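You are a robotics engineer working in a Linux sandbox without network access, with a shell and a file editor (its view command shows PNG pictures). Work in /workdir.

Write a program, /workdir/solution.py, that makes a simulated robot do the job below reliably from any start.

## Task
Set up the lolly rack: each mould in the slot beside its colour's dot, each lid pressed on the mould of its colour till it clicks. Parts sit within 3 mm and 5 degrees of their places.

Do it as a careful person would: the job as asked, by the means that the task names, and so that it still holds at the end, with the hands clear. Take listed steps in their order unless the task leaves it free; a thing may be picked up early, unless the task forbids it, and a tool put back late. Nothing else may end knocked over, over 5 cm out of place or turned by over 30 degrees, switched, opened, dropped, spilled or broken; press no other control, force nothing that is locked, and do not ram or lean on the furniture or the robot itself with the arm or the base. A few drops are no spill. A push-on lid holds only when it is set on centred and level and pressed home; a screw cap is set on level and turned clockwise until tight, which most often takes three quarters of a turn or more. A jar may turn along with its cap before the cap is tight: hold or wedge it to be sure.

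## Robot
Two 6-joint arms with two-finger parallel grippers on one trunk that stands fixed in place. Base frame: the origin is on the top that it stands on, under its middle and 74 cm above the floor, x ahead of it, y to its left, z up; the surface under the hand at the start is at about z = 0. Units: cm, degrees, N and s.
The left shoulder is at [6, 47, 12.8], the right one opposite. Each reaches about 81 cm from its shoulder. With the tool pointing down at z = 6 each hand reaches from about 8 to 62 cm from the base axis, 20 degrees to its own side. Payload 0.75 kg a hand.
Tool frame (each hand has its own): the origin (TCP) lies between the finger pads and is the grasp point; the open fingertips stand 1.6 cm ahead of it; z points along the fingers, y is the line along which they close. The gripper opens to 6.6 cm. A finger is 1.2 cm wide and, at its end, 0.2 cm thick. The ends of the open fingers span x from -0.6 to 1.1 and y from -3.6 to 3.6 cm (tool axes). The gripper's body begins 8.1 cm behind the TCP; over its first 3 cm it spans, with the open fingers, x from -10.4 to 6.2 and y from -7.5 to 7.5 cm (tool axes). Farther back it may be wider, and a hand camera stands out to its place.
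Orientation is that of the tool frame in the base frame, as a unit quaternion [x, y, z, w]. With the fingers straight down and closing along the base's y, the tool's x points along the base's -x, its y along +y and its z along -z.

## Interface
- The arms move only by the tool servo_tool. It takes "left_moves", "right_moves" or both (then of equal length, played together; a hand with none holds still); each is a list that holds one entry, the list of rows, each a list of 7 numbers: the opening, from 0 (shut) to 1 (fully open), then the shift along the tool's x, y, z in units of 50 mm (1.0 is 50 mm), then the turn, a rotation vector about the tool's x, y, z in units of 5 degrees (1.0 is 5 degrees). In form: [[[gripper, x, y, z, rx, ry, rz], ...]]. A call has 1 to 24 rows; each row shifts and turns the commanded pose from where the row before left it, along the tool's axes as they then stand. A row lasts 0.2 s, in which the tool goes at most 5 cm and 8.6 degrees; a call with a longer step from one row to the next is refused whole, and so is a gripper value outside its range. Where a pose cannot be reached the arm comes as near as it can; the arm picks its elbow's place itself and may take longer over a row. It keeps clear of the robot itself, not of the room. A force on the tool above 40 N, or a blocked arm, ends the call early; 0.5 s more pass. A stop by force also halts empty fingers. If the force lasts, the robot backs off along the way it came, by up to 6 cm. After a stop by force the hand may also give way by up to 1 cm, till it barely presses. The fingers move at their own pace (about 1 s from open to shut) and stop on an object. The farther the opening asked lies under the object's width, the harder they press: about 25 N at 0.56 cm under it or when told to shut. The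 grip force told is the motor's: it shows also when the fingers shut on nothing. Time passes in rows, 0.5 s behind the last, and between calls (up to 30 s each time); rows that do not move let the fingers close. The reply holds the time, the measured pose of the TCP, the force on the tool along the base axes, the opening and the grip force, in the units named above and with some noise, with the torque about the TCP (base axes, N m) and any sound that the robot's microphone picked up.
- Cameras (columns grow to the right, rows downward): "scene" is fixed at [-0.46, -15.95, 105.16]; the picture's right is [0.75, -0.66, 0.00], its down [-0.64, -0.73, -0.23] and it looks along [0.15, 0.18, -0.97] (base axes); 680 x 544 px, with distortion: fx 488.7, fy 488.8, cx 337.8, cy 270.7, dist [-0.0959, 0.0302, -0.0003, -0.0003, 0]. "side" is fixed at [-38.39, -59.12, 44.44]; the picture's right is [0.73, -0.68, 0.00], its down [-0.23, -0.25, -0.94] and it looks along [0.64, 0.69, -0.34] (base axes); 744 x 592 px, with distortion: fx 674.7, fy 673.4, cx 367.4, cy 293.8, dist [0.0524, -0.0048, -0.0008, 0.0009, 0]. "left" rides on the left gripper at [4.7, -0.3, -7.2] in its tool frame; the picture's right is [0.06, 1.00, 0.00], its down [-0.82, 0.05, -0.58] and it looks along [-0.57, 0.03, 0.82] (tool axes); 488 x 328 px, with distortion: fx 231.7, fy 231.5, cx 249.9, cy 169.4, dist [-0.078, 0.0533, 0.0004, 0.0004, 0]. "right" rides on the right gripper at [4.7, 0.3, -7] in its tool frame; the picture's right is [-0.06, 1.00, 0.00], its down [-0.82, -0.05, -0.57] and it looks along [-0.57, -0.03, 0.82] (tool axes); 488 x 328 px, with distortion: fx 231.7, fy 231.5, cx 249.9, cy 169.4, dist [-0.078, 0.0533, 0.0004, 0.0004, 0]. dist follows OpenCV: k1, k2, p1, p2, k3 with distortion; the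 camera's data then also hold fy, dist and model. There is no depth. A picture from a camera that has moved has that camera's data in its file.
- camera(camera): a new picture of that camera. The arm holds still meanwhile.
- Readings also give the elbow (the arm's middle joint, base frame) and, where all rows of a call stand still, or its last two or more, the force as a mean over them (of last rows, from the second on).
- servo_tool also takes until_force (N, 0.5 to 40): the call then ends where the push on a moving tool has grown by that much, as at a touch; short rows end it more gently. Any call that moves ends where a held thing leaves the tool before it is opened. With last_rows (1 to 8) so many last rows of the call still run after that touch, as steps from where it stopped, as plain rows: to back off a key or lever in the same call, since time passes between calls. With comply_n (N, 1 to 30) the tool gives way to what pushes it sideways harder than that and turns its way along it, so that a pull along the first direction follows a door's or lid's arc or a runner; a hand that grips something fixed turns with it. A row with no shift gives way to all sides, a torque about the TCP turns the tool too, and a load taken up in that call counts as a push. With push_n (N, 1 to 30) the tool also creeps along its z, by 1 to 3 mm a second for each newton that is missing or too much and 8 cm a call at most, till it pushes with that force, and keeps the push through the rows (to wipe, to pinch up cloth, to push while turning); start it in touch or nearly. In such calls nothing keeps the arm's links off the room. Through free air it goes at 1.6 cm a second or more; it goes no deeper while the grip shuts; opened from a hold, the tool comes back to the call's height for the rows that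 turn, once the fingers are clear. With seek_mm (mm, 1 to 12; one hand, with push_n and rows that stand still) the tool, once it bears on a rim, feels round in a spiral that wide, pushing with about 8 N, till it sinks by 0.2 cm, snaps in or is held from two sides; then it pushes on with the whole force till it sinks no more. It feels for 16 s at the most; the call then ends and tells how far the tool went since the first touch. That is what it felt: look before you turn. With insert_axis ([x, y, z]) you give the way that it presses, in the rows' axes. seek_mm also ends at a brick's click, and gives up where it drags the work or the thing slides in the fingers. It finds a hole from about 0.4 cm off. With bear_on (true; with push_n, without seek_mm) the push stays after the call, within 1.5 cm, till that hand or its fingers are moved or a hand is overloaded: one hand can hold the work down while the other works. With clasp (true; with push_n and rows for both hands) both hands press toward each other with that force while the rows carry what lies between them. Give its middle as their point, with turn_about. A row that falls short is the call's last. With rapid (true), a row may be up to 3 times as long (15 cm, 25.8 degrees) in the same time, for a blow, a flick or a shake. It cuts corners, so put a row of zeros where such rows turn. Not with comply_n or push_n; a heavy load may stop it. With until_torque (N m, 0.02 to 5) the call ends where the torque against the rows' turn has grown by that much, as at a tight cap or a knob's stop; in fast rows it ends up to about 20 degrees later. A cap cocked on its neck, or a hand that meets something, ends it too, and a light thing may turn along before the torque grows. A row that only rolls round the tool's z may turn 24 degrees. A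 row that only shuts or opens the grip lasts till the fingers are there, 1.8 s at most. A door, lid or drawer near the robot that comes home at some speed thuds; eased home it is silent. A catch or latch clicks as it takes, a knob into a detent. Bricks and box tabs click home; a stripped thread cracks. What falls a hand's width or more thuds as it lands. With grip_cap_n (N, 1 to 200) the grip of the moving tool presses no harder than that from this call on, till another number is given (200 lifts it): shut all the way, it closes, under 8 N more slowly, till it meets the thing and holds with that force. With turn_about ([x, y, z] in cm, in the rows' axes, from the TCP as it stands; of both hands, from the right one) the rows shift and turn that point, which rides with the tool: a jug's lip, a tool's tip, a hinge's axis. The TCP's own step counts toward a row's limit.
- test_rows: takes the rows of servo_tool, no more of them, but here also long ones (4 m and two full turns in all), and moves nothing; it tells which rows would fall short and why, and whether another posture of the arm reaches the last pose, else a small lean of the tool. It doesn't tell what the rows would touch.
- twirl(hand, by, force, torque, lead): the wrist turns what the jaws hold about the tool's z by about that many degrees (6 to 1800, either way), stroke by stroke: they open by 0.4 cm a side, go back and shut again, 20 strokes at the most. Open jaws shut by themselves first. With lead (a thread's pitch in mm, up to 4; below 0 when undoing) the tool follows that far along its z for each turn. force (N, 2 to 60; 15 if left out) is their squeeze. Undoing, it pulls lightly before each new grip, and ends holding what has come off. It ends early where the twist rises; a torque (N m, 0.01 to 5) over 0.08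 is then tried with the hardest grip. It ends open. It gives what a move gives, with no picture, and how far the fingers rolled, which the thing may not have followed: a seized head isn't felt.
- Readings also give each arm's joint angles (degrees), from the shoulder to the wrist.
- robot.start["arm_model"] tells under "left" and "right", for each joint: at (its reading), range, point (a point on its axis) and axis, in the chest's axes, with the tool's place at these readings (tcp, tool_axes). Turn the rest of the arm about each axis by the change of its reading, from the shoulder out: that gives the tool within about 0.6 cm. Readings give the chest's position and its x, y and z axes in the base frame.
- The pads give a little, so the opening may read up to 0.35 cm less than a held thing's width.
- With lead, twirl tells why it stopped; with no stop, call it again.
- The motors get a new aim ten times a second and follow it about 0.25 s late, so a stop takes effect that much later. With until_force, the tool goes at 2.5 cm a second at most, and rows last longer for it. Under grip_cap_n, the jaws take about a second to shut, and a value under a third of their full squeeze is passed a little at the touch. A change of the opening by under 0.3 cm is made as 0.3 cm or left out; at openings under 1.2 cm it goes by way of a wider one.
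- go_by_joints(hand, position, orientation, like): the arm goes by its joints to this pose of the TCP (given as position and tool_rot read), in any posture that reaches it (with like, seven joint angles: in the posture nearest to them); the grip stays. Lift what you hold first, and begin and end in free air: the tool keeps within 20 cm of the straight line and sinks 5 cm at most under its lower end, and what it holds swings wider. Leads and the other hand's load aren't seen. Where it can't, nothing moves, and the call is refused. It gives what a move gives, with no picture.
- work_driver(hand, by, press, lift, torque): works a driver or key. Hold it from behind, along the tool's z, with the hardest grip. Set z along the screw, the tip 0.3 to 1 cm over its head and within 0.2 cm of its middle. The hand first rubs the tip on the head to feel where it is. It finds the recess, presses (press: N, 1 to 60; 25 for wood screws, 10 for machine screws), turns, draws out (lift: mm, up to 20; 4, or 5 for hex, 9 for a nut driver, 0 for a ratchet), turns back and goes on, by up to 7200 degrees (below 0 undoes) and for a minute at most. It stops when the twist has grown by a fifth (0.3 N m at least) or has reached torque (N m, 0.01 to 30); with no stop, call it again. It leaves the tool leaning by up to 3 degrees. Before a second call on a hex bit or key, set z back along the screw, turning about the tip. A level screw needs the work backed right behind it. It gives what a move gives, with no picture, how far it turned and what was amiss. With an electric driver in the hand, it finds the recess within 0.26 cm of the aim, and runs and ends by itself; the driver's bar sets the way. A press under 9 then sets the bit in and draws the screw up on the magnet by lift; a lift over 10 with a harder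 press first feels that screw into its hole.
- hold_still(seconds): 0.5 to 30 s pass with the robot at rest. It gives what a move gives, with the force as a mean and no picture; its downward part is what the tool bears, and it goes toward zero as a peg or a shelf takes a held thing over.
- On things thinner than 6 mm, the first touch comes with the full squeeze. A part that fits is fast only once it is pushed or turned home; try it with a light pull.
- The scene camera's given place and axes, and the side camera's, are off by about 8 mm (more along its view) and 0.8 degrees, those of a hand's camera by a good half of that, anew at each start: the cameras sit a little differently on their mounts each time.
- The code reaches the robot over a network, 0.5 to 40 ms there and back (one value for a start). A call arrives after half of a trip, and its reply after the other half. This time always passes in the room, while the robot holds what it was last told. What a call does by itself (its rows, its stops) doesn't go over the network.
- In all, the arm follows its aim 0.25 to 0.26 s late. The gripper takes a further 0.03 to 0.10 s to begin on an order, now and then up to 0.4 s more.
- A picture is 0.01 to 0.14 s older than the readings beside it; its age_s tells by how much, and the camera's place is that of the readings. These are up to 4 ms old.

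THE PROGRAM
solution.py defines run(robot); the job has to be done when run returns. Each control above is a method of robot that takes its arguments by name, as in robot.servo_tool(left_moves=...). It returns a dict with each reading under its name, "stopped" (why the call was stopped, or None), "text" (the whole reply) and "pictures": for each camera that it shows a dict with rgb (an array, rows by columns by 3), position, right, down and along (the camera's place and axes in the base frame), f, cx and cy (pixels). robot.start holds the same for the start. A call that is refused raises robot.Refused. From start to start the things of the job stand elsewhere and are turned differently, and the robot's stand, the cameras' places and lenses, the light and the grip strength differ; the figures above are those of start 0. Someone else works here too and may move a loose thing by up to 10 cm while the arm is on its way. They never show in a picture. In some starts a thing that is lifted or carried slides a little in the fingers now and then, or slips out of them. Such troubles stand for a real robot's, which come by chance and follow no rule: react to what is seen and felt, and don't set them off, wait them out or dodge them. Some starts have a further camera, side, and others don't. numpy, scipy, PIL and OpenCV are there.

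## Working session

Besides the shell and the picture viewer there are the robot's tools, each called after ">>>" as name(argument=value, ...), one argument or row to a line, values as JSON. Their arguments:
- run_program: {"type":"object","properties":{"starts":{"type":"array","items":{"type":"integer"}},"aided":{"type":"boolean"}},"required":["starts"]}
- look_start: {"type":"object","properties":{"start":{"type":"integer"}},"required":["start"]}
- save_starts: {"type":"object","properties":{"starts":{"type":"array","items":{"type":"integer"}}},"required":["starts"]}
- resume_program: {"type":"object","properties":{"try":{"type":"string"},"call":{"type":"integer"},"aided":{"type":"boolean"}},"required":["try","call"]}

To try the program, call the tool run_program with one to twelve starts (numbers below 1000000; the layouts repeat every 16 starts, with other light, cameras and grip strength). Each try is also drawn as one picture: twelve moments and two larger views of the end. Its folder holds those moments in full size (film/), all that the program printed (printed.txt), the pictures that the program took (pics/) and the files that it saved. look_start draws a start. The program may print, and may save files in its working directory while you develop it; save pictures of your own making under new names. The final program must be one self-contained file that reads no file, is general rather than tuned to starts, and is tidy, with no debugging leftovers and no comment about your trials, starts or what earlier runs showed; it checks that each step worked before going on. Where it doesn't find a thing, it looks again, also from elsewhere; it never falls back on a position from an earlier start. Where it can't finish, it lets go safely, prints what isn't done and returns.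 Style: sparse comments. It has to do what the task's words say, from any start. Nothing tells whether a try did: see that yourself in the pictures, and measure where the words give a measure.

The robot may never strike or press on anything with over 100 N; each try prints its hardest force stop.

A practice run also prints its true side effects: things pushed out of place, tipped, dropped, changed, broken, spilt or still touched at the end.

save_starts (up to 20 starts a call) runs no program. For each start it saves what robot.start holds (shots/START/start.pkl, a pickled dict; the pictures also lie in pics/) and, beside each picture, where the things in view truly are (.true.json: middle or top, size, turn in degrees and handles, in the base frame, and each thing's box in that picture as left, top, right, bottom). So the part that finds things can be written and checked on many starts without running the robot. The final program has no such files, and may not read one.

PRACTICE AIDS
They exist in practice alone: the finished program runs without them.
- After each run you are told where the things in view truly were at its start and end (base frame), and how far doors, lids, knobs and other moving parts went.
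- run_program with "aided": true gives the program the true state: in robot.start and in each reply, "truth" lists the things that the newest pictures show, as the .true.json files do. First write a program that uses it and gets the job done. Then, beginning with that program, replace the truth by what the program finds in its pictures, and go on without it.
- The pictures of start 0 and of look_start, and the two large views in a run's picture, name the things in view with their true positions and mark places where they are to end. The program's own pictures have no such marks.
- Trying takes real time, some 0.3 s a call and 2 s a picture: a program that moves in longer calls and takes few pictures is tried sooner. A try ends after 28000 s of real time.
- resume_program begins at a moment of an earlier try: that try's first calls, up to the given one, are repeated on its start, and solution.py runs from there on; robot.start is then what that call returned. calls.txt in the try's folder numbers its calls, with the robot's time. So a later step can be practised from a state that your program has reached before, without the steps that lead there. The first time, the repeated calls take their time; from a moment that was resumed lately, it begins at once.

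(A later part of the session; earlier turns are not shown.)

>>> run_program(
  starts=[48,49,50,51,52,53,55,57,59,61,62,63],
  aided=true,
)

```text
start 48: the program ran to its end; ended at 796 s after 519 calls; force stops 0; side effects: none; picture: runs/018_start48/film.png
truly, at the start (base frame, cm): lolly rack middle [30.2, 3.4, 4.1], turned 112.0 degrees; red mould middle [35.2, 36.5, 4.4], turned 84.0 degrees; yellow mould middle [35.4, 25.1, 4.4], turned 31.0 degrees; green mould middle [25.0, 25.8, 4.4], turned -119.0 degrees; blue mould middle [20.7, 36.1, 4.4], turned 38.0 degrees; red lid middle [37.4, -32.8, 6.8], turned -81.0 degrees; yellow lid middle [19.3, -28.9, 1.8], turned -50.0 degrees; green lid middle [41.5, -20.7, 1.8], turned 96.0 degrees; blue lid middle [30.6, -22.6, 1.8], turned -57.0 degrees; lid holder middle [34.4, -33.3, 3.4], turned -81.0 degrees; leaflet middle [61.1, -0.1, 13.3], turned -94.0 degrees
truly, at the end (base frame, cm): lolly rack middle [30.2, 3.5, 4.1], turned 111.0 degrees; red mould middle [34.5, 0.3, 5.0], turned 111.0 degrees; yellow mould middle [31.3, 8.8, 5.0], turned -69.0 degrees; green mould middle [29.0, -1.7, 5.0], turned -69.0 degrees; blue mould middle [25.8, 6.5, 5.0], turned -69.0 degrees; red lid middle [34.5, 0.3, 8.9], turned -68.0 degrees; yellow lid middle [31.3, 8.8, 8.9], turned 112.0 degrees; green lid middle [29.0, -1.7, 8.9], turned 112.0 degrees; blue lid middle [25.8, 6.5, 8.9], turned 112.0 degrees; lid holder middle [34.4, -33.3, 3.4], turned -81.0 degrees
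0.04  0.01  0.05 -0.38 -0.17 -0.12]
[493 762s]    held red lid q 0.73 w 1.76 change [ 0.1   0.01 -0.16  0.26 -0.01 -0.77] vs Hx14 [ 0.17  0.04  0.36 -0.12 -2.05 -1.17] true [34.6, 0.5, 15.6] yaw -69.0 tilt 1
[494 764s]    down z 18.3 F [1.6 3.4 0.9] off [-0.02  0.   -0.13  0.05  0.25  0.18]
[495 765s]    down z 17.4 F [1.2 2.2 0.9] off [ 0.1  -0.07 -0.23 -0.01  0.13 -0.21]
[496 768s]    down z 14.4 F [2.5 4.7 1.5] off [ 0.02  0.06 -0.03  0.24  0.13 -0.17]
[497 768s]    rack right True share 0.80 n 39 moved [-0.03 -0.04 -0.01  0.13  0.    0.05]
[497 768s]    held red lid q 0.78 w 1.89 change [-0.1  -0.01  0.13 -0.23  0.    1.64] vs Hx14 [ 0.08  0.03  0.49 -0.33 -2.05  0.47] true [34.6, 0.5, 10.3] yaw -70.0 tilt 0
[500 772s]    settle 3 calls [0.11 0.15 0.25] -> [ 0.03 -0.01 -0.02 -0.33  0.19 -0.31]
[501 772s]    rack right True share 0.81 n 38 moved [ 0.   -0.07 -0.05  0.19  0.01  0.04]
[501 772s]    held red lid q 0.70 w 1.89 change [ 0.07  0.01 -0.05 -0.41  0.01 -2.19] vs Hx14 [ 0.14  0.03  0.43 -0.78 -2.03 -1.71] true [34.5, 0.3, 10.0] yaw -68.0 tilt 1
[502 773s]    down z 13.1 F [0.5 0.4 1.9] off [-0.    0.01  0.02  0.11  0.02 -0.02]
[503 775s]    lean 5 F [2.04 3.22 2.97] off [-0.01  0.01 -0.01  0.11  0.02 -0.02] h 0.31
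[504 776s]    lean 9 F [0.92 1.93 5.93] off [-0.01  0.   -0.01  0.11  0.02 -0.02] h 0.30
[505 777s]    lean 13 F [ 0.01 -0.49  5.87] off [-0.03 -0.04  0.   -0.02  0.11 -0.03] h 0.30
[506 779s]    lean 17 F [1.26 1.64 9.45] off [-0.02 -0.04 -0.01 -0.03  0.24 -0.16] h 0.29
[507 780s]    lean 21 F [ 1.1   2.49 13.98] off [-0.02 -0.08 -0.04 -0.03  0.24 -0.16] h 0.25
[508 781s]    lean 25 F [ 0.99  1.59 15.04] off [-0.02 -0.09 -0.   -0.03  0.24 -0.16] h 0.25
[509 783s]    lean 29 F [ 0.97  0.63 14.79] off [-0.03 -0.1  -0.   -0.03  0.24 -0.16] h 0.25
[510 784s]    lean 33 F [ 0.13 -0.38 16.67] off [-0.03 -0.1  -0.01 -0.03  0.24 -0.16] h 0.24
[511 785s]     heard: snap
[511 785s]    lean 37 F [ 2.3   3.32 19.69] off [-0.01 -0.05 -0.08 -0.03  0.24 -0.16] h 0.16
[512 787s]    lean 0 F [-0.83 -1.87 -0.92] off [ 0.02 -0.02  0.03 -0.02  0.11  0.  ] h 0.19
[515 790s]    rack right True share 0.92 n 98 moved [-0.03 -0.01  0.06 -0.18 -0.08 -0.14]
[515 790s]    see red lid q 0.77 [-0.08 -0.13  0.12 -0.37  0.3   0.14] true [34.5, 0.3, 8.9] yaw -68.0 tilt 0
The red lid is in place.
[519 796s]    rack scene True share 0.99 n 168 moved [ 0.02  0.03  0.02  0.02 -0.02  0.05]
[519 796s] survey  
The rack is set up.
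[519 796s] END real 885s cpu 62s setbacks 3

start 49: the program ran to its end; ended at 782 s after 475 calls; force stops 0; side effects: none; picture: runs/018_start49/film.png
truly, at the start (base frame, cm): lolly rack middle [25.5, -3.8, 4.1], turned -13.0 degrees; red mould middle [20.7, 26.6, 4.4], turned -155.0 degrees; yellow mould middle [36.2, 24.5, 4.4], turned 92.0 degrees; green mould middle [16.4, 20.2, 4.4], turned 165.0 degrees; blue mould middle [20.1, 39.1, 4.4], turned 50.0 degrees; red lid middle [42.4, -31.0, 6.8], turned -81.0 degrees; yellow lid middle [24.1, -37.6, 1.8], turned 149.0 degrees; green lid middle [48.7, -37.8, 1.8], turned -92.0 degrees; blue lid middle [35.0, -24.6, 1.8], turned 72.0 degrees; leaflet middle [52.1, 7.0, 13.3], turned -84.0 degrees; lid holder middle [39.5, -31.5, 3.4], turned -81.0 degrees
truly, at the end (base frame, cm): lolly rack middle [25.5, -3.7, 4.1], turned -13.0 degrees; red mould middle [20.5, -5.6, 5.0], turned -13.0 degrees; yellow mould middle [29.2, -7.5, 5.0], turned -13.0 degrees; green mould middle [21.8, 0.3, 5.0], turned -13.0 degrees; blue mould middle [30.6, -1.7, 5.0], turned 167.0 degrees; red lid middle [20.5, -5.6, 8.9], turned -14.0 degrees; yellow lid middle [29.2, -7.5, 8.9], turned -13.0 degrees; green lid middle [21.8, 0.3, 8.9], turned 168.0 degrees; blue lid middle [30.6, -1.7, 8.9], turned 168.0 degrees; lid holder middle [39.5, -31.5, 3.4], turned -81.0 degrees
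[ 0.    0.17 -0.05 -0.77 -0.37 -0.44] vs Hy0 [-0.03  0.06 -0.23 -0.22 -0.56 -0.66] true [42.5, -31.1, 16.2] yaw -81.0 tilt 0
[451 747s] plan red lid fit
[453 752s]    rack right True share 1.00 n 110 moved [ 0.01  0.04 -0.01 -0.05  0.03 -0.06]
[453 752s]    held red lid q 0.89 w 1.08 change [ 0.02 -0.01 -0.04 -0.04 -0.    0.16] vs Hy0 [-0.01  0.05 -0.27 -0.25 -0.57 -0.5 ] true [20.6, -5.9, 21.4] yaw -13.0 tilt 0
[455 754s]    rack right True share 0.94 n 105 moved [ 0.02  0.   -0.04 -0.08  0.02 -0.01]
[455 754s]    held red lid q 0.87 w 1.08 change [-0.   -0.   -0.   -0.02 -0.    0.14] vs Hy0 [-0.01  0.05 -0.27 -0.27 -0.57 -0.36] true [20.3, -5.7, 15.9] yaw -13.0 tilt 1
[456 756s]    down z 17.5 F [ 0.  -0.8 -1.6] off [-0.   -0.05  0.03  0.11 -0.02 -0.02]
[457 758s]    down z 16.6 F [ 0.3  0.2 -0.3] off [-0.03 -0.11 -0.03  0.11 -0.02 -0.03]
[458 760s]    down z 13.6 F [-0.3  1.2 -0.3] off [-0.    0.04  0.01  0.06 -0.16 -0.2 ]
[459 760s]    rack right True share 0.71 n 94 moved [-0.03  0.01 -0.02 -0.32 -0.04 -0.03]
[459 760s]    held red lid q 0.81 w 1.08 change [-0.01 -0.    0.03 -0.08 -0.   -0.34] vs Hy0 [-0.02  0.05 -0.24 -0.34 -0.58 -0.7 ] true [20.5, -5.6, 10.3] yaw -13.0 tilt 1
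[460 762s]    down z 12.5 F [0.4 1.1 0.6] off [ 0.01 -0.01 -0.02  0.11 -0.02 -0.01]
[461 763s]    lean 5 F [0.42 1.23 0.59] off [ 0.01 -0.01 -0.02  0.11 -0.02 -0.13] h 0.26
[462 765s]    lean 9 F [0.59 1.09 0.94] off [ 0.01 -0.05 -0.03  0.11 -0.02 -0.13] h 0.23
[463 766s]    lean 13 F [0.08 0.85 3.15] off [-0.01 -0.05 -0.06  0.11 -0.02 -0.13] h 0.17
[464 767s]    lean 17 F [0.47 0.98 9.62] off [-0.01 -0.05 -0.02  0.11 -0.02 -0.13] h 0.15
[465 769s]    lean 21 F [ 0.93  1.32 14.96] off [-0.02 -0.05 -0.01  0.11 -0.02 -0.13] h 0.14
[466 770s]    lean 25 F [ 0.66  0.77 15.35] off [-0.02 -0.05 -0.    0.11 -0.02 -0.13] h 0.14
[467 771s]     heard: snap
[467 771s]    lean 29 F [ 1.17  2.85 18.89] off [ 0.02 -0.05 -0.12  0.11 -0.02 -0.24] h 0.02
[468 773s]    lean 0 F [0.56 0.2  2.09] off [-0.01 -0.    0.01 -0.    0.    0.  ] h 0.03
[471 776s]    rack right True share 0.93 n 114 moved [-0.01 -0.02  0.01 -0.14 -0.07 -0.06]
[471 776s]    see red lid q 0.80 [-0.03 -0.01  0.1  -0.35 -0.02 -0.46] true [20.5, -5.6, 8.9] yaw -14.0 tilt 0
The red lid is in place.
[475 782s]    rack scene True share 0.98 n 174 moved [-0.01  0.    0.02 -0.08  0.03  0.07]
[475 782s]    leaflet False share 0.40 [0. 0. 0. 0. 0. 0.]
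[475 782s] survey  
The rack is set up.
[475 782s] END real 846s cpu 77s setbacks 5

start 50: the program ran to its end; ended at 782 s after 491 calls; force stops 0; side effects: none; picture: runs/018_start50/film.png
truly, at the start (base frame, cm): lolly rack middle [30.3, 4.5, 4.1], turned 33.0 degrees; red mould middle [32.4, 43.0, 4.4], turned -154.0 degrees; yellow mould middle [39.1, 25.1, 4.4], turned -94.0 degrees; green mould middle [8.6, 8.5, 4.4], turned 0.0 degrees; blue mould middle [29.1, 22.9, 4.4], turned 54.0 degrees; red lid middle [35.4, -42.6, 1.8], turned -112.0 degrees; yellow lid middle [26.7, -16.3, 1.8], turned 28.0 degrees; green lid middle [47.0, -30.6, 1.8], turned 34.0 degrees; blue lid middle [22.8, -48.3, 1.8], turned -17.0 degrees; leaflet middle [57.0, -4.4, 13.3], turned -92.0 degrees; lid holder middle [29.3, -34.7, 3.4], turned -92.0 degrees
truly, at the end (base frame, cm): lolly rack middle [30.3, 4.6, 4.1], turned 33.0 degrees; red mould middle [28.1, -0.3, 5.0], turned 33.0 degrees; yellow mould middle [35.6, 4.6, 5.0], turned 33.0 degrees; green mould middle [24.8, 4.7, 5.0], turned -147.0 degrees; blue mould middle [32.4, 9.7, 5.0], turned -147.0 degrees; red lid middle [28.1, -0.3, 8.9], turned -147.0 degrees; yellow lid middle [35.6, 4.6, 8.9], turned 33.0 degrees; green lid middle [24.8, 4.7, 8.9], turned 33.0 degrees; blue lid middle [32.4, 9.7, 8.9], turned -147.0 degrees; lid holder middle [29.3, -34.7, 3.4], turned -92.0 degrees
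0 736s]    see red lid q 0.84 [ 0.02 -0.03 -0.   -1.16  0.08 -0.71] 
[462 738s]    see red lid q 0.84 [ 0.01  0.01  0.01  1.75 -0.45  1.86] 
[463 739s]    shut 1.09
[466 742s]    held red lid q 0.85 w 1.09 change [-0.01 -0.04  0.06  2.7   0.23  0.48] vs Hy-14 [-0.1   0.03  0.06  0.22 -0.84 -0.15] true [37.4, -12.9, 18.4] yaw -176.0 tilt 61
[467 747s] plan red lid fit
[469 751s]    rack left True share 1.00 n 113 moved [0.08 0.06 0.01 0.09 0.02 0.  ]
[469 751s]    held red lid q 0.90 w 1.09 change [-0.   -0.01  0.01  0.27 -0.01 -0.11] vs Hy-14 [-0.11  0.02  0.07  0.49 -0.85 -0.25] true [28.1, -0.3, 16.5] yaw -147.0 tilt 1
[470 754s]    down z 17.8 F [ 1.9 -4.7  1.3] off [ 0.07  0.09 -0.32  0.04 -0.2   0.03]
[471 755s]    down z 16.9 F [-0.3  0.3 -0.9] off [ 0.03  0.13 -0.55  0.52  0.08 -0.11]
[472 757s]    down z 13.9 F [ 1.3 -1.5  0. ] off [-0.07  0.07 -0.1  -0.05 -0.12 -0.33]
[473 757s]    rack left True share 0.79 n 116 moved [ 0.06  0.02 -0.01 -0.03 -0.03  0.01]
[473 757s]    held red lid q 0.85 w 1.09 change [ 0.   -0.01 -0.    0.07 -0.01  0.1 ] vs Hy-14 [-0.1   0.01  0.07  0.56 -0.85 -0.15] true [28.1, -0.3, 10.3] yaw -147.0 tilt 1
[474 759s]    down z 12.7 F [-1.6  2.8 -1.3] off [ 0.    0.07 -0.04 -0.07  0.09 -0.19]
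[475 761s]    lean 5 F [ 1.05 -1.84  0.97] off [ 0.03  0.04 -0.01 -0.03 -0.02 -0.19] h 0.25
[476 762s]    lean 9 F [ 1.23 -1.9   1.55] off [ 0.    0.06 -0.08  0.08  0.02 -0.2 ] h 0.17
[477 763s]    lean 13 F [ 1.8  -2.93  8.99] off [ 0.03  0.03 -0.06 -0.09 -0.16 -0.05] h 0.11
[478 765s]    lean 17 F [ 1.5  -2.49 10.92] off [ 0.03  0.04 -0.01 -0.01 -0.01 -0.07] h 0.10
[479 766s]    lean 21 F [ 1.29 -1.72 14.73] off [ 0.02  0.04 -0.01 -0.13 -0.04 -0.02] h 0.09
[480 767s]    lean 25 F [ 2.36 -3.38 18.36] off [ 0.01  0.05 -0.01 -0.13 -0.04 -0.02] h 0.08
[481 769s]    lean 29 F [ 1.32 -1.94 18.43] off [ 0.01  0.07 -0.   -0.13 -0.04 -0.02] h 0.08
[482 770s]     heard: snap
[482 770s]    lean 33 F [ 3.3  -5.23 21.37] off [ 0.02  0.06 -0.1  -0.22 -0.07  0.11] h -0.02
[483 771s]    lean 0 F [ 2.   -3.72  2.77] off [ 0.   -0.    0.02 -0.04  0.11 -0.01] h 0.01
[486 774s]    rack left True share 0.97 n 140 moved [0.02 0.01 0.   0.08 0.   0.02]
[486 774s]    see red lid q 0.76 [-0.07 -0.01  0.07  0.01  0.05 -0.02] true [28.1, -0.3, 8.9] yaw -147.0 tilt 0
The red lid is in place.
[491 782s]    rack scene True share 1.00 n 189 moved [-0.02  0.    0.07  0.    0.   -0.05]
[491 782s] survey  
The rack is set up.
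[491 782s] END real 856s cpu 66s setbacks 2

start 51: the program ran to its end; ended at 726 s after 472 calls; force stops 0; side effects: none; picture: runs/018_start51/film.png
truly, at the start (base frame, cm): lolly rack middle [24.0, 6.0, 4.1], turned -103.0 degrees; red mould middle [28.3, 36.0, 4.4], turned -100.0 degrees; yellow mould middle [31.1, 24.1, 4.4], turned -26.0 degrees; green mould middle [22.5, 25.4, 4.4], turned -98.0 degrees; blue mould middle [20.2, 34.2, 4.4], turned 100.0 degrees; red lid middle [15.8, -26.1, 6.8], turned -89.0 degrees; yellow lid middle [18.9, -11.9, 1.8], turned 107.0 degrees; green lid middle [29.7, -20.4, 1.8], turned -108.0 degrees; blue lid middle [9.8, -26.2, 6.8], turned -89.0 degrees; leaflet middle [50.3, 9.1, 13.3], turned -81.0 degrees; lid holder middle [12.8, -26.1, 3.4], turned -89.0 degrees
truly, at the end (base frame, cm): lolly rack middle [23.9, 6.0, 4.1], turned -104.0 degrees; red mould middle [22.0, 11.1, 5.0], turned -103.0 degrees; yellow mould middle [20.0, 2.4, 5.0], turned -104.0 degrees; green mould middle [28.0, 9.7, 5.0], turned 77.0 degrees; blue mould middle [25.8, 0.8, 5.0], turned 76.0 degrees; red lid middle [22.0, 11.1, 8.9], turned -104.0 degrees; yellow lid middle [20.0, 2.4, 8.9], turned 77.0 degrees; green lid middle [28.0, 9.7, 8.9], turned 77.0 degrees; blue lid middle [25.8, 0.8, 8.9], turned -104.0 degrees; lid holder middle [12.7, -26.1, 3.4], turned -89.0 degrees
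.06  0.01  0.06 -0.03  0.01  0.05]
[446 690s]    held red lid q 0.82 w 1.10 change [-0.01 -0.01  0.05  0.33 -0.02  0.15] vs Hy28 [ 0.03  0.    0.11 -0.12  1.02  0.28] true [22.1, 11.1, 21.7] yaw -104.0 tilt 1
[448 693s]    rack right True share 1.00 n 23 moved [-0.02  0.08 -0.01 -0.14  0.04 -0.13]
[448 693s]    held red lid q 0.74 w 1.10 change [-0.    0.   -0.02  0.06 -0.02 -0.07] vs Hy28 [ 0.03  0.    0.09 -0.06  1.01  0.2 ] true [22.0, 11.0, 15.5] yaw -104.0 tilt 0
[449 695s]    down z 18.0 F [-1.  -1.1 -1.4] off [ 0.    0.1   0.29  0.07  0.09 -0.02]
[450 696s]    down z 17.1 F [0.7 1.6 0.5] off [ 0.03  0.06  0.05  0.07 -0.08  0.04]
[451 699s]    down z 14.1 F [ 0.6 -1.6  0.2] off [-0.16 -0.12 -0.03 -0.19  0.09 -0.03]
[452 699s]    rack right False share 0.61 n 22 moved [-0.08  0.56 -0.36  0.03 -0.12 -0.3 ]
[452 699s]    held red lid q 0.75 w 1.10 change [ 0.02 -0.   -0.05 -0.03 -0.02  0.31] vs Hy28 [ 0.05  0.    0.04 -0.09  0.99  0.52] true [21.9, 11.0, 10.3] yaw -104.0 tilt 0
[455 703s]    settle 3 calls [-0.16 -0.18  0.33] -> [-0.   -0.02  0.   -0.39 -0.02 -0.27]
[456 703s]    rack right False share 0.69 n 18 moved [-0.06  0.12 -0.1   0.15 -0.1  -0.2 ]
[456 703s]    held red lid q 0.75 w 1.10 change [-0.    0.    0.01  0.14 -0.01  0.13] vs Hy28 [0.05 0.   0.04 0.05 0.98 0.65] true [22.1, 11.1, 10.0] yaw -104.0 tilt 0
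[457 705s]    down z 12.8 F [-0.5  0.4  0.4] off [ 0.    0.08 -0.05 -0.07  0.09  0.04]
[458 707s]    lean 5 F [0.6  0.85 0.68] off [-0.02  0.06 -0.03 -0.07  0.09  0.04] h 0.22
[459 708s]    lean 9 F [0.53 2.68 7.82] off [ 0.    0.03 -0.05 -0.07  0.09  0.04] h 0.17
[460 709s]    lean 13 F [0.74 2.3  9.15] off [-0.01  0.01 -0.01 -0.07  0.09  0.04] h 0.16
[461 711s]    lean 17 F [-0.01  1.27 11.25] off [-0.   -0.02 -0.01 -0.17  0.04 -0.06] h 0.15
[462 712s]    lean 21 F [ 1.88  6.45 15.12] off [-0.04 -0.04 -0.   -0.06  0.13 -0.12] h 0.15
[463 713s]     heard: snap
[463 713s]    lean 25 F [ 0.78  2.92 16.56] off [-0.08 -0.08 -0.09 -0.23  0.28  0.  ] h 0.07
[464 714s]    lean 0 F [-1.   -4.37 -1.73] off [-0.02  0.04  0.19  0.18  0.   -0.08] h 0.25
[467 718s]    rack right True share 1.00 n 31 moved [-0.03  0.04  0.02 -0.22 -0.02  0.02]
[467 718s]    see red lid q 0.83 [ 0.01  0.03  0.05 -0.41  0.01 -0.05] true [22.0, 11.1, 8.9] yaw -104.0 tilt 0
The red lid is in place.
[472 726s]    rack scene True share 0.99 n 181 moved [ 0.04 -0.03  0.02 -0.01  0.02 -0.11]
[472 726s] survey  
The rack is set up.
[472 726s] END real 802s cpu 66s setbacks 2

start 52: the program ran to its end; ended at 1089 s after 676 calls; force stops 0; side effects: none; picture: runs/018_start52/film.png
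truly, at the start (base frame, cm): lolly rack middle [32.8, 3.6, 4.1], turned -141.0 degrees; red mould middle [35.0, 33.7, 4.4], turned -118.0 degrees; yellow mould middle [42.6, 23.5, 4.4], turned 52.0 degrees; green mould middle [18.7, 25.3, 4.4], turned 129.0 degrees; blue mould middle [24.8, 49.0, 4.4], turned -40.0 degrees; red lid middle [35.5, -21.1, 1.8], turned -137.0 degrees; yellow lid middle [13.7, -29.6, 1.8], turned -142.0 degrees; green lid middle [41.3, -28.4, 1.8], turned 170.0 degrees; blue lid middle [26.9, -18.0, 1.8], turned 55.0 degrees; lid holder middle [25.7, -25.7, 3.4], turned -110.0 degrees; leaflet middle [59.9, 10.8, 13.3], turned -90.0 degrees
truly, at the end (base frame, cm): lolly rack middle [32.7, 3.7, 4.1], turned -142.0 degrees; red mould middle [34.4, 8.9, 5.0], turned 38.0 degrees; yellow mould middle [27.3, 3.3, 5.0], turned -142.0 degrees; green mould middle [38.1, 4.1, 5.0], turned 38.0 degrees; blue mould middle [31.0, -1.5, 5.0], turned 38.0 degrees; red lid middle [34.4, 8.9, 8.9], turned -141.0 degrees; yellow lid middle [27.3, 3.3, 8.9], turned 38.0 degrees; green lid middle [38.1, 4.1, 8.9], turned 38.0 degrees; blue lid middle [31.0, -1.5, 8.9], turned 37.0 degrees; lid holder middle [25.7, -25.7, 3.4], turned -110.0 degrees
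07 -0.03 -0.01]
[646 1050s]    held red lid q 0.89 w 1.08 change [ 0.    0.01  0.    0.03 -0.   -0.2 ] vs Hy0 [-0.07 -0.01 -0.11 -0.13 -0.87  0.8 ] true [34.7, 8.8, 21.5] yaw -141.0 tilt 1
[648 1054s]    settle 1 calls [ 0.22  0.05 -0.13] -> [ 0.03  0.1  -0.13  0.42  0.41 -0.24]
[649 1054s]    rack left True share 0.92 n 92 moved [-0.05  0.03 -0.02  0.09  0.01  0.04]
[649 1054s]    held red lid q 0.92 w 1.08 change [-0.03 -0.    0.7   0.01 -0.02 -0.56] vs Hy0 [-0.1  -0.01  0.59 -0.12 -0.89  0.24] true [34.5, 8.9, 15.1] yaw -141.0 tilt 1
[650 1055s]    down z 18.4 F [ 0.6 -0.9 -0.8] off [ 0.06  0.08 -0.18  0.18 -0.19 -0.09]
[651 1057s]    down z 17.5 F [ 1.  -1.   0.6] off [ 0.01 -0.03  0.01  0.04 -0.11 -0.22]
[652 1059s]    down z 14.5 F [-1.1  1.6 -0.5] off [ 0.11  0.06  0.05  0.03 -0.11 -0.13]
[653 1059s]    rack left True share 0.71 n 82 moved [-0.07 -0.01 -0.04 -0.    0.05  0.05]
[653 1059s]    held red lid q 0.84 w 1.08 change [-0.01 -0.02  0.03  0.23 -0.    0.18] vs Hy0 [-0.1  -0.03  0.63  0.11 -0.9   0.42] true [34.5, 8.9, 10.4] yaw -142.0 tilt 1
[660 1069s]    settle 7 calls [0.16 0.11 0.33] -> [0.05 0.15 0.11 0.89 0.44 0.13]
[661 1069s]    rack left True share 0.68 n 81 moved [-0.09 -0.03 -0.03  0.06  0.06  0.1 ]
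[661 1069s]    held red lid q 0.86 w 1.08 change [-0.   -0.    0.01  0.05  0.    0.09] vs Hy0 [-0.11 -0.03  0.64  0.16 -0.9   0.51] true [34.4, 8.9, 10.2] yaw -141.0 tilt 1
[662 1070s]    down z 13.3 F [ 0.  -0.5 -0.5] off [ 0.08 -0.01  0.17 -0.17 -0.26 -0.05]
[663 1072s]    lean 5 F [ 0.45 -0.01  0.47] off [ 0.07 -0.02  0.05 -0.17 -0.26 -0.06] h 0.45
[664 1073s]    lean 9 F [-0.85  0.84 -0.22] off [ 0.04  0.02 -0.03 -0.07 -0.23 -0.07] h 0.37
[665 1074s]    lean 13 F [-1.55  0.56  0.08] off [-0.02  0.04 -0.18  0.34 -0.01 -0.06] h 0.19
[666 1076s]    lean 17 F [ 0.02 -1.21  4.8 ] off [-0.05  0.   -0.15  0.2   0.07 -0.09] h 0.04
[667 1077s]     heard: snap
[667 1077s]    lean 21 F [ 0.44 -2.66 15.29] off [-0.07 -0.05 -0.14  0.11 -0.06 -0.23] h -0.10
[668 1078s]    lean 0 F [-0.3  -0.05  2.4 ] off [ 0.01  0.01  0.05  0.03 -0.11  0.  ] h -0.05
[671 1082s]    rack left True share 0.85 n 94 moved [-0.03  0.04 -0.02  0.    0.08 -0.21]
[671 1082s]    see red lid q 0.75 [-0.01  0.09 -0.06  0.19 -0.19 -0.09] true [34.4, 8.9, 8.9] yaw -141.0 tilt 0
The red lid is in place.
[676 1089s]    rack scene True share 0.97 n 144 moved [-0.    0.    0.06  0.02 -0.01  0.09]
[676 1089s] survey  
The rack is set up.
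[676 1089s] END real 1210s cpu 97s setbacks 6

start 53: the program ran to its end; ended at 1039 s after 665 calls; force stops 0; side effects: none; picture: runs/018_start53/film.png
truly, at the start (base frame, cm): lolly rack middle [29.1, -4.2, 4.1], turned 112.0 degrees; red mould middle [29.3, 31.9, 4.4], turned -31.0 degrees; yellow mould middle [36.0, 14.4, 4.4], turned 177.0 degrees; green mould middle [8.3, 10.4, 4.4], turned -130.0 degrees; blue mould middle [26.1, 43.4, 4.4], turned -33.0 degrees; red lid middle [32.1, -23.4, 1.8], turned -63.0 degrees; yellow lid middle [18.1, -23.1, 1.8], turned -66.0 degrees; green lid middle [44.8, -39.9, 1.8], turned 174.0 degrees; blue lid middle [24.9, -45.1, 1.8], turned -120.0 degrees; lid holder middle [27.2, -31.0, 3.4], turned -93.0 degrees; leaflet middle [52.8, -7.4, 13.3], turned -92.0 degrees
truly, at the end (base frame, cm): lolly rack middle [28.9, -3.8, 4.1], turned 111.0 degrees; red mould middle [33.2, -6.8, 5.0], turned -69.0 degrees; yellow mould middle [30.1, 1.5, 5.0], turned 111.0 degrees; green mould middle [27.8, -8.9, 5.0], turned -69.0 degrees; blue mould middle [24.5, -0.7, 5.0], turned -69.0 degrees; red lid middle [33.2, -6.8, 8.9], turned -69.0 degrees; yellow lid middle [30.1, 1.5, 8.9], turned 111.0 degrees; green lid middle [27.8, -8.9, 8.9], turned -69.0 degrees; blue lid middle [24.5, -0.7, 8.9], turned 111.0 degrees; lid holder middle [27.2, -31.0, 3.4], turned -93.0 degrees
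.07  0.02 -0.4   0.42  0.05  0.09]
[635 999s]    down z 17.9 F [ 2.8 -3.9  0.5] off [-0.01  0.01 -0.33  0.2   0.23  0.21]
[636 1001s]    down z 14.9 F [-0.6  0.1 -1. ] off [-0.13  0.05 -0.11  0.01 -0.06  0.21]
[637 1001s]    rack left False share 1.00 n 24 moved [ 0.   -0.03  0.04  0.08  0.21  0.09]
[637 1001s]    held red lid q 0.74 w 1.08 change [-0.17 -0.01  0.13  0.57 -0.01  0.07] vs Hy28 [ 0.06  0.05  1.01 -0.8  -0.01  0.43] true [33.3, -7.1, 10.3] yaw -69.0 tilt 4
[644 1011s]    settle 7 calls [-0.02 -0.21  0.15] -> [-0.03 -0.01 -0.22  0.65  0.33 -0.38]
[645 1011s]    rack left False share 1.00 n 14 moved [-0.01  0.02  0.02  0.08  0.05  0.01]
[645 1011s]    held red lid q 0.71 w 1.08 change [-0.01  0.01  0.02 -0.27 -0.01 -0.13] vs Hy28 [ 0.05  0.06  1.02 -1.07 -0.02  0.3 ] true [33.3, -6.9, 9.9] yaw -69.0 tilt 3
[646 1013s]    down z 13.8 F [ 0.1 -0.6  0.2] off [ 0.    0.09 -0.01  0.02 -0.15 -0.02]
[647 1014s]    lean 5 F [ 1.82 -3.26  2.4 ] off [-0.01  0.06 -0.17  0.02 -0.11  0.12] h 0.12
[648 1016s]    lean 9 F [ 0.75 -1.26  1.55] off [-0.04  0.09 -0.    0.08 -0.02  0.11] h 0.12
[649 1017s]    lean 13 F [ 0.99 -2.36  4.13] off [-0.04  0.09 -0.02  0.08 -0.02  0.11] h 0.10
[650 1018s]    lean 17 F [ 1.02 -2.07  6.04] off [-0.05  0.09 -0.02  0.08 -0.02  0.11] h 0.08
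[651 1020s]    lean 21 F [ 4.15 -8.49 11.17] off [-0.06  0.08 -0.04  0.08 -0.02  0.1 ] h 0.04
[652 1021s]    lean 25 F [  5.   -10.24  13.2 ] off [-0.06  0.07 -0.05 -0.01  0.04  0.07] h -0.01
[653 1022s]    lean 29 F [  5.54 -11.07  20.45] off [-0.03  0.02 -0.03 -0.1  -0.03  0.18] h -0.04
[654 1023s]    lean 33 F [  6.79 -13.14  22.93] off [-0.04  0.02 -0.02 -0.07 -0.19  0.22] h -0.06
[655 1025s]    lean 37 F [ 4.66 -9.81 21.4 ] off [-0.04  0.03 -0.01  0.01 -0.11  0.11] h -0.07
[656 1026s]    lean 41 F [  6.48 -12.85  24.38] off [-0.05  0.04 -0.01 -0.01  0.04  0.07] h -0.08
[657 1027s]     heard: snap
[657 1027s]    lean 45 F [  9.36 -17.6   26.66] off [-0.06  0.03 -0.02 -0.1  -0.03  0.17] h -0.10
[658 1029s]    lean 0 F [ 1.56 -2.55  3.84] off [-0.    0.01  0.03 -0.06 -0.09  0.01] h -0.07
[661 1032s]    rack left True share 1.00 n 33 moved [-0.05  0.07  0.05  0.15  0.2   0.13]
[661 1032s]    see red lid q 0.74 [-0.15  0.14  0.07  0.66  0.52  0.  ] true [33.2, -6.8, 8.9] yaw -69.0 tilt 0
The red lid is in place.
[665 1039s]    rack scene True share 1.00 n 130 moved [ 0.    0.07  0.01 -0.05 -0.02 -0.16]
[665 1039s] survey  
The rack is set up.
[665 1039s] END real 1144s cpu 116s setbacks 8

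start 55: the program ran to its end; ended at 693 s after 440 calls; force stops 0; side effects: none; picture: runs/018_start55/film.png
truly, at the start (base frame, cm): lolly rack middle [25.5, 6.8, 4.1], turned -102.0 degrees; red mould middle [42.0, 27.6, 4.4], turned -79.0 degrees; yellow mould middle [35.6, 34.0, 4.4], turned -104.0 degrees; green mould middle [30.0, 26.0, 4.4], turned -161.0 degrees; blue mould middle [20.4, 34.4, 4.4], turned -49.0 degrees; red lid middle [42.6, -16.4, 1.8], turned -122.0 degrees; yellow lid middle [22.9, -18.7, 1.8], turned 115.0 degrees; green lid middle [46.5, -7.4, 1.8], turned -120.0 degrees; blue lid middle [30.7, -19.3, 1.8], turned 85.0 degrees; lid holder middle [37.9, -25.9, 3.4], turned -82.0 degrees; leaflet middle [60.3, 8.5, 13.3], turned -82.0 degrees
truly, at the end (base frame, cm): lolly rack middle [25.5, 6.8, 4.1], turned -102.0 degrees; red mould middle [23.5, 11.9, 5.0], turned -103.0 degrees; yellow mould middle [21.6, 3.1, 5.0], turned -102.0 degrees; green mould middle [29.4, 10.6, 5.0], turned 78.0 degrees; blue mould middle [27.5, 1.8, 5.0], turned -102.0 degrees; red lid middle [23.5, 11.9, 8.9], turned 78.0 degrees; yellow lid middle [21.6, 3.1, 8.9], turned 79.0 degrees; green lid middle [29.4, 10.6, 8.9], turned 79.0 degrees; blue lid middle [27.5, 1.8, 8.9], turned 78.0 degrees; lid holder middle [37.9, -25.9, 3.4], turned -82.0 degrees
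.6, 16.8] yaw 169.0 tilt 64
[416 660s] plan blue lid fit
[418 665s]    rack left True share 1.00 n 51 moved [-0.02 -0.06 -0.02 -0.05  0.   -0.09]
[418 665s]    held blue lid q 0.85 w 1.08 change [-0.03 -0.01  0.09  0.16 -0.01  0.17] vs Hy7 [ 0.03  0.02  0.03  0.91  0.3  -0.07] true [27.5, 1.8, 21.3] yaw 78.0 tilt 1
[420 667s]    rack left True share 0.93 n 57 moved [ 0.02 -0.06  0.   -0.04  0.01  0.02]
[420 667s]    held blue lid q 0.88 w 1.08 change [ 0.01 -0.   -0.02  0.09 -0.02  0.37] vs Hy7 [0.04 0.02 0.01 1.01 0.29 0.3 ] true [27.5, 1.8, 15.7] yaw 78.0 tilt 2
[421 669s]    down z 17.9 F [ 1.3 -2.6  2.5] off [ 0.04 -0.03  0.06 -0.11 -0.09 -0.13]
[422 670s]    down z 17.0 F [ 0.2 -1.  -0.4] off [ 0.08 -0.06 -0.01 -0.19 -0.16  0.07]
[423 673s]    down z 14.0 F [ 1.5 -0.8  0.6] off [ 0.1   0.02 -0.11  0.11 -0.05  0.18]
[424 673s]    rack left False share 1.00 n 18 moved [ 0.03 -0.01 -0.01  0.01 -0.01 -0.03]
[424 673s]    held blue lid q 0.78 w 1.08 change [-0.    0.03  0.01 -0.53 -0.01 -0.28] vs Hy7 [0.04 0.05 0.02 0.47 0.28 0.02] true [27.6, 1.8, 10.3] yaw 79.0 tilt 1
[425 674s]    settle 1 calls [0.12 0.02 0.21] -> [-0.06 -0.01  0.    0.05 -0.09  0.2 ]
[426 674s]    rack left False share 1.00 n 17 moved [ 0.04 -0.   -0.01  0.03 -0.02 -0.05]
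[426 674s]    held blue lid q 0.78 w 1.08 change [-0.    0.    0.   -0.02 -0.01  0.18] vs Hy7 [0.03 0.05 0.02 0.45 0.27 0.2 ] true [27.4, 1.7, 10.0] yaw 78.0 tilt 1
[427 676s]    down z 12.8 F [ 0.8 -3.   0.3] off [ 0.05 -0.08 -0.09  0.02 -0.01  0.16]
[428 678s]    lean 5 F [ 0.61 -1.51  2.3 ] off [ 0.05 -0.06 -0.05  0.02 -0.02  0.17] h 0.16
[429 679s]    lean 9 F [ 1.06 -2.66  8.71] off [ 0.05 -0.06 -0.05 -0.06  0.06  0.08] h 0.11
[430 680s]    lean 13 F [ 1.08 -3.32 10.99] off [ 0.06 -0.04 -0.03 -0.15 -0.01  0.1 ] h 0.08
[431 681s]    lean 17 F [ 1.2  -2.81 12.62] off [ 0.05 -0.03  0.   -0.15 -0.01  0.11] h 0.08
[432 683s]     heard: snap
[432 683s]    lean 21 F [ 2.88 -7.07 15.87] off [ 0.01 -0.01 -0.1  -0.31  0.01  0.14] h -0.02
[433 684s]    lean 0 F [-0.14 -0.62  4.25] off [ 0.   -0.01  0.   -0.16  0.02  0.01] h -0.01
[436 687s]    rack left True share 0.98 n 59 moved [ 0.03 -0.1  -0.01  0.08  0.13 -0.13]
[436 687s]    see blue lid q 0.70 [ 0.   -0.13  0.    0.25 -0.37 -0.04] true [27.5, 1.8, 8.9] yaw 78.0 tilt 0
The blue lid is in place.
[440 693s]    rack scene True share 0.97 n 148 moved [-0.02  0.07 -0.01 -0.02  0.04  0.11]
[440 693s] survey  
The rack is set up.
[440 693s] END real 794s cpu 73s setbacks 3

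start 57: the program ran to its end; ended at 1007 s after 649 calls; force stops 0; side effects: none; picture: runs/018_start57/film.png
truly, at the start (base frame, cm): lolly rack middle [25.6, 17.6, 4.1], turned -15.0 degrees; red mould middle [52.4, 37.6, 4.4], turned 139.0 degrees; yellow mould middle [26.8, 33.7, 4.4], turned 30.0 degrees; green mould middle [16.1, 31.2, 4.4], turned 140.0 degrees; blue mould middle [32.1, 54.2, 4.4], turned -108.0 degrees; red lid middle [23.9, -7.9, 1.8], turned 26.0 degrees; yellow lid middle [25.1, -35.8, 1.8], turned -90.0 degrees; green lid middle [38.9, -25.0, 6.7], turned -139.0 degrees; blue lid middle [19.0, -20.5, 1.8], turned -89.0 degrees; lid holder middle [26.6, -26.3, 3.4], turned -62.0 degrees
truly, at the end (base frame, cm): lolly rack middle [25.5, 16.1, 4.1], turned -10.0 degrees; red mould middle [20.6, 14.0, 5.0], turned 170.0 degrees; yellow mould middle [29.4, 12.4, 5.0], turned -10.0 degrees; green mould middle [21.6, 19.9, 5.0], turned 169.0 degrees; blue mould middle [30.5, 18.2, 5.0], turned 170.0 degrees; red lid middle [20.6, 14.0, 8.9], turned -11.0 degrees; yellow lid middle [29.4, 12.4, 8.9], turned -10.0 degrees; green lid middle [21.6, 19.9, 8.9], turned 170.0 degrees; blue lid middle [30.5, 18.2, 8.9], turned 169.0 degrees; lid holder middle [26.6, -26.3, 3.4], turned -62.0 degrees
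 -0.12] h 0.55
[623 970s]    lean 0 F [-0.17  0.35  0.14] off [-0.   -0.01  0.01  0.    0.   -0.  ] h 0.56
[626 976s]    held green lid q 0.86 w 1.08 change [-0.   -0.01 -0.08  0.39 -0.53  0.15] vs Hy7 [ 0.14 -0.   -0.14 -0.17 -0.45  0.36] true [24.2, 52.0, 28.6] yaw 179.0 tilt 7
[628 979s]    rack left True share 1.00 n 35 moved [-0.   -0.04 -0.02  0.    0.01 -0.12]
[628 979s]    held green lid q 0.91 w 1.08 change [ 0.01 -0.01 -0.03  0.27 -0.    0.27] vs Hy7 [ 0.15 -0.01 -0.17  0.11 -0.45  0.64] true [21.9, 19.9, 21.2] yaw 169.0 tilt 1
[630 982s]    rack left True share 1.00 n 25 moved [-0.03  0.01 -0.03 -0.   -0.04  0.01]
[630 982s]    held green lid q 0.89 w 1.08 change [-0.   -0.    0.03  0.05 -0.01  0.39] vs Hy7 [ 0.15 -0.02 -0.13  0.16 -0.46  1.03] true [21.9, 19.9, 15.8] yaw 170.0 tilt 1
[631 984s]    down z 17.7 F [0.1 0.  0.5] off [ 0.05  0.04  0.01  0.12 -0.02  0.03]
[632 985s]    down z 16.8 F [-0.6  0.5 -1. ] off [ 0.05  0.14 -0.1   0.37  0.18 -0.06]
[633 988s]    down z 13.8 F [ 0.3  0.2 -1.2] off [ 0.1   0.05  0.05  0.09 -0.03  0.13]
[634 988s]    rack left True share 0.99 n 67 moved [ 0.04  0.01 -0.03  0.08  0.03  0.08]
[634 988s]    held green lid q 0.83 w 1.08 change [-0.    0.01  0.02 -0.18 -0.01 -0.48] vs Hy7 [ 0.14 -0.01 -0.12 -0.02 -0.46  0.55] true [21.8, 19.9, 10.3] yaw 170.0 tilt 1
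[635 989s]    down z 12.6 F [-1.2  0.4  0.8] off [-0.12 -0.01 -0.05  0.02  0.11 -0.1 ]
[636 991s]    lean 5 F [-1.71  0.04  0.94] off [-0.12 -0.02 -0.    0.02  0.11 -0.1 ] h 0.25
[637 992s]    lean 9 F [-0.76 -0.77  4.26] off [-0.13 -0.01 -0.03  0.02  0.11 -0.1 ] h 0.22
[638 993s]    lean 13 F [-1.17 -0.55  5.37] off [-0.14 -0.   -0.01  0.02  0.11 -0.1 ] h 0.21
[639 995s]    lean 17 F [-0.53 -1.07  8.43] off [-0.13  0.05 -0.    0.02  0.11 -0.1 ] h 0.21
[640 996s]    lean 21 F [ 0.27 -1.91 15.68] off [-0.13  0.05 -0.03  0.02  0.11 -0.1 ] h 0.18
[641 997s]     heard: snap
[641 997s]    lean 25 F [ 0.01 -2.09 15.74] off [-0.16  0.05 -0.07  0.04  0.22 -0.21] h 0.11
[642 999s]    lean 0 F [ 0.44 -0.42  1.1 ] off [-0.03  0.    0.02  0.1  -0.13  0.01] h 0.13
[645 1002s]    rack left True share 0.98 n 63 moved [ 0.04  0.03 -0.03  0.03  0.05  0.04]
[645 1002s]    see green lid q 0.81 [-0.04  0.02 -0.   -0.05 -0.06 -0.15] true [21.6, 19.9, 8.9] yaw 170.0 tilt 0
The green lid is in place.
[649 1007s]    rack scene True share 0.98 n 129 moved [-0.03 -0.   -0.02  0.02  0.01 -0.  ]
[649 1007s] survey  
The rack is set up.
[649 1007s] END real 1124s cpu 87s setbacks 5

start 59: the program ran to its end; ended at 770 s after 483 calls; force stops 0; side effects: none; picture: runs/018_start59/film.png
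truly, at the start (base frame, cm): lolly rack middle [28.1, 1.9, 4.1], turned -16.0 degrees; red mould middle [41.2, 45.5, 4.4], turned -52.0 degrees; yellow mould middle [48.2, 24.6, 4.4], turned 63.0 degrees; green mould middle [31.1, 19.6, 4.4], turned -173.0 degrees; blue mould middle [23.7, 31.6, 4.4], turned 95.0 degrees; red lid middle [33.5, -19.4, 1.8], turned 138.0 degrees; yellow lid middle [24.7, -17.0, 1.8], turned -85.0 degrees; green lid middle [49.0, -27.5, 1.8], turned 163.0 degrees; blue lid middle [31.3, -32.9, 6.8], turned -90.0 degrees; leaflet middle [60.9, -1.7, 13.3], turned -90.0 degrees; lid holder middle [34.3, -32.8, 3.4], turned -90.0 degrees
truly, at the end (base frame, cm): lolly rack middle [28.0, 1.8, 4.1], turned -16.0 degrees; red mould middle [22.9, 0.2, 5.0], turned -16.0 degrees; yellow mould middle [31.5, -2.2, 5.0], turned -16.0 degrees; green mould middle [24.4, 5.9, 5.0], turned 164.0 degrees; blue mould middle [33.1, 3.5, 5.0], turned 164.0 degrees; red lid middle [22.9, 0.2, 8.9], turned 164.0 degrees; yellow lid middle [31.5, -2.2, 8.9], turned 165.0 degrees; green lid middle [24.4, 5.9, 8.9], turned 163.0 degrees; blue lid middle [33.1, 3.5, 8.9], turned -15.0 degrees; lid holder middle [34.2, -32.8, 3.4], turned -90.0 degrees; leaflet middle [60.9, -1.7, 13.3], turned -90.0 degrees
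16.7] yaw 164.0 tilt 0
[452 728s]    down z 17.8 F [0.4 0.3 0.1] off [ 0.07  0.1   0.01  0.07 -0.05 -0.18]
[453 729s]    down z 16.9 F [-0.5 -3.5 -1.7] off [ 0.    0.08 -0.11 -0.03  0.26  0.17]
[454 732s]    down z 13.9 F [-0.9 -2.1 -1.8] off [-0.    0.11 -0.27 -0.22  0.09  0.18]
[455 732s]    rack right True share 0.79 n 41 moved [-0.03 -0.01  0.02  0.06 -0.1  -0.12]
[455 732s]    held green lid q 0.71 w 1.89 change [ 0.01  0.   -0.01 -0.49 -0.02 -2.21] vs Hx14 [-0.02 -0.01 -0.17 -0.46 -1.23 -1.44] true [24.5, 5.9, 10.1] yaw 165.0 tilt 0
[461 740s]    settle 6 calls [0.04 0.06 0.09] -> [-0.02  0.01 -0.11 -0.51  0.26  0.18]
[462 740s]    rack right True share 0.73 n 33 moved [ 0.04  0.02  0.09  0.22 -0.28  0.02]
[462 740s]    held green lid q 0.70 w 1.89 change [ 0.    0.01 -0.01  0.26 -0.02 -0.06] vs Hx14 [-0.02 -0.   -0.18 -0.2  -1.25 -1.51] true [24.5, 5.9, 9.9] yaw 162.0 tilt 0
[463 742s]    down z 12.7 F [-0.8 -3.3 -0.9] off [ 0.03 -0.    0.34  0.19 -0.28 -0.07]
[464 743s]    lean 5 F [-0.96 -3.15 -1.02] off [ 0.02 -0.05  0.23 -0.03 -0.16 -0.05] h 0.63
[465 744s]    lean 9 F [-0.83 -2.71 -0.1 ] off [-0.01 -0.1   0.17 -0.2  -0.14  0.04] h 0.57
[466 746s]    lean 13 F [-0.16 -0.08  5.35] off [-0.03 -0.08  0.02 -0.42 -0.01  0.04] h 0.42
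[467 747s]    lean 17 F [ 0.27 -0.59  9.04] off [-0.03 -0.08  0.02 -0.33  0.05  0.05] h 0.43
[468 748s]    lean 21 F [ 0.32  1.01 13.85] off [-0.03 -0.08  0.02 -0.33  0.05  0.05] h 0.43
[469 750s]    lean 25 F [ 0.66  2.49 17.06] off [-0.04 -0.1   0.03 -0.17 -0.    0.29] h 0.43
[470 751s]    lean 29 F [ 0.85  2.91 19.64] off [-0.05 -0.11  0.03 -0.23  0.1   0.21] h 0.43
[471 752s]    lean 33 F [ 0.95  4.47 22.16] off [-0.06 -0.11  0.01 -0.23  0.1   0.21] h 0.41
[472 754s]    lean 37 F [ 1.22  5.07 24.35] off [-0.08 -0.1  -0.03 -0.27 -0.06  0.19] h 0.37
[473 755s]     heard: snap
[473 755s]    lean 41 F [ 3.    6.59 21.01] off [-0.02 -0.12 -0.49 -0.46  0.23  0.12] h -0.11
[474 756s]    lean 0 F [-1.01 -2.5  -1.37] off [-0.03  0.03  0.05  0.03  0.16  0.02] h -0.06
[477 759s]    rack right True share 0.93 n 96 moved [0.04 0.   0.02 0.07 0.17 0.1 ]
[477 759s]    see green lid q 0.82 [-0.04 -0.03  0.05 -0.64  0.37 -0.38] true [24.4, 5.9, 8.9] yaw 163.0 tilt 0
The green lid is in place.
[477 759s] FAKE rack hidden from the scene camera
[481 766s] survey  
[483 770s]    rack right True share 0.97 n 114 moved [-0.11 -0.09  0.13  0.1  -0.12  0.04]
[483 770s] scan True
The rack is set up.
[483 770s] END real 857s cpu 85s setbacks 6

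start 61: the program ran to its end; ended at 693 s after 446 calls; force stops 0; side effects: none; picture: runs/018_start61/film.png
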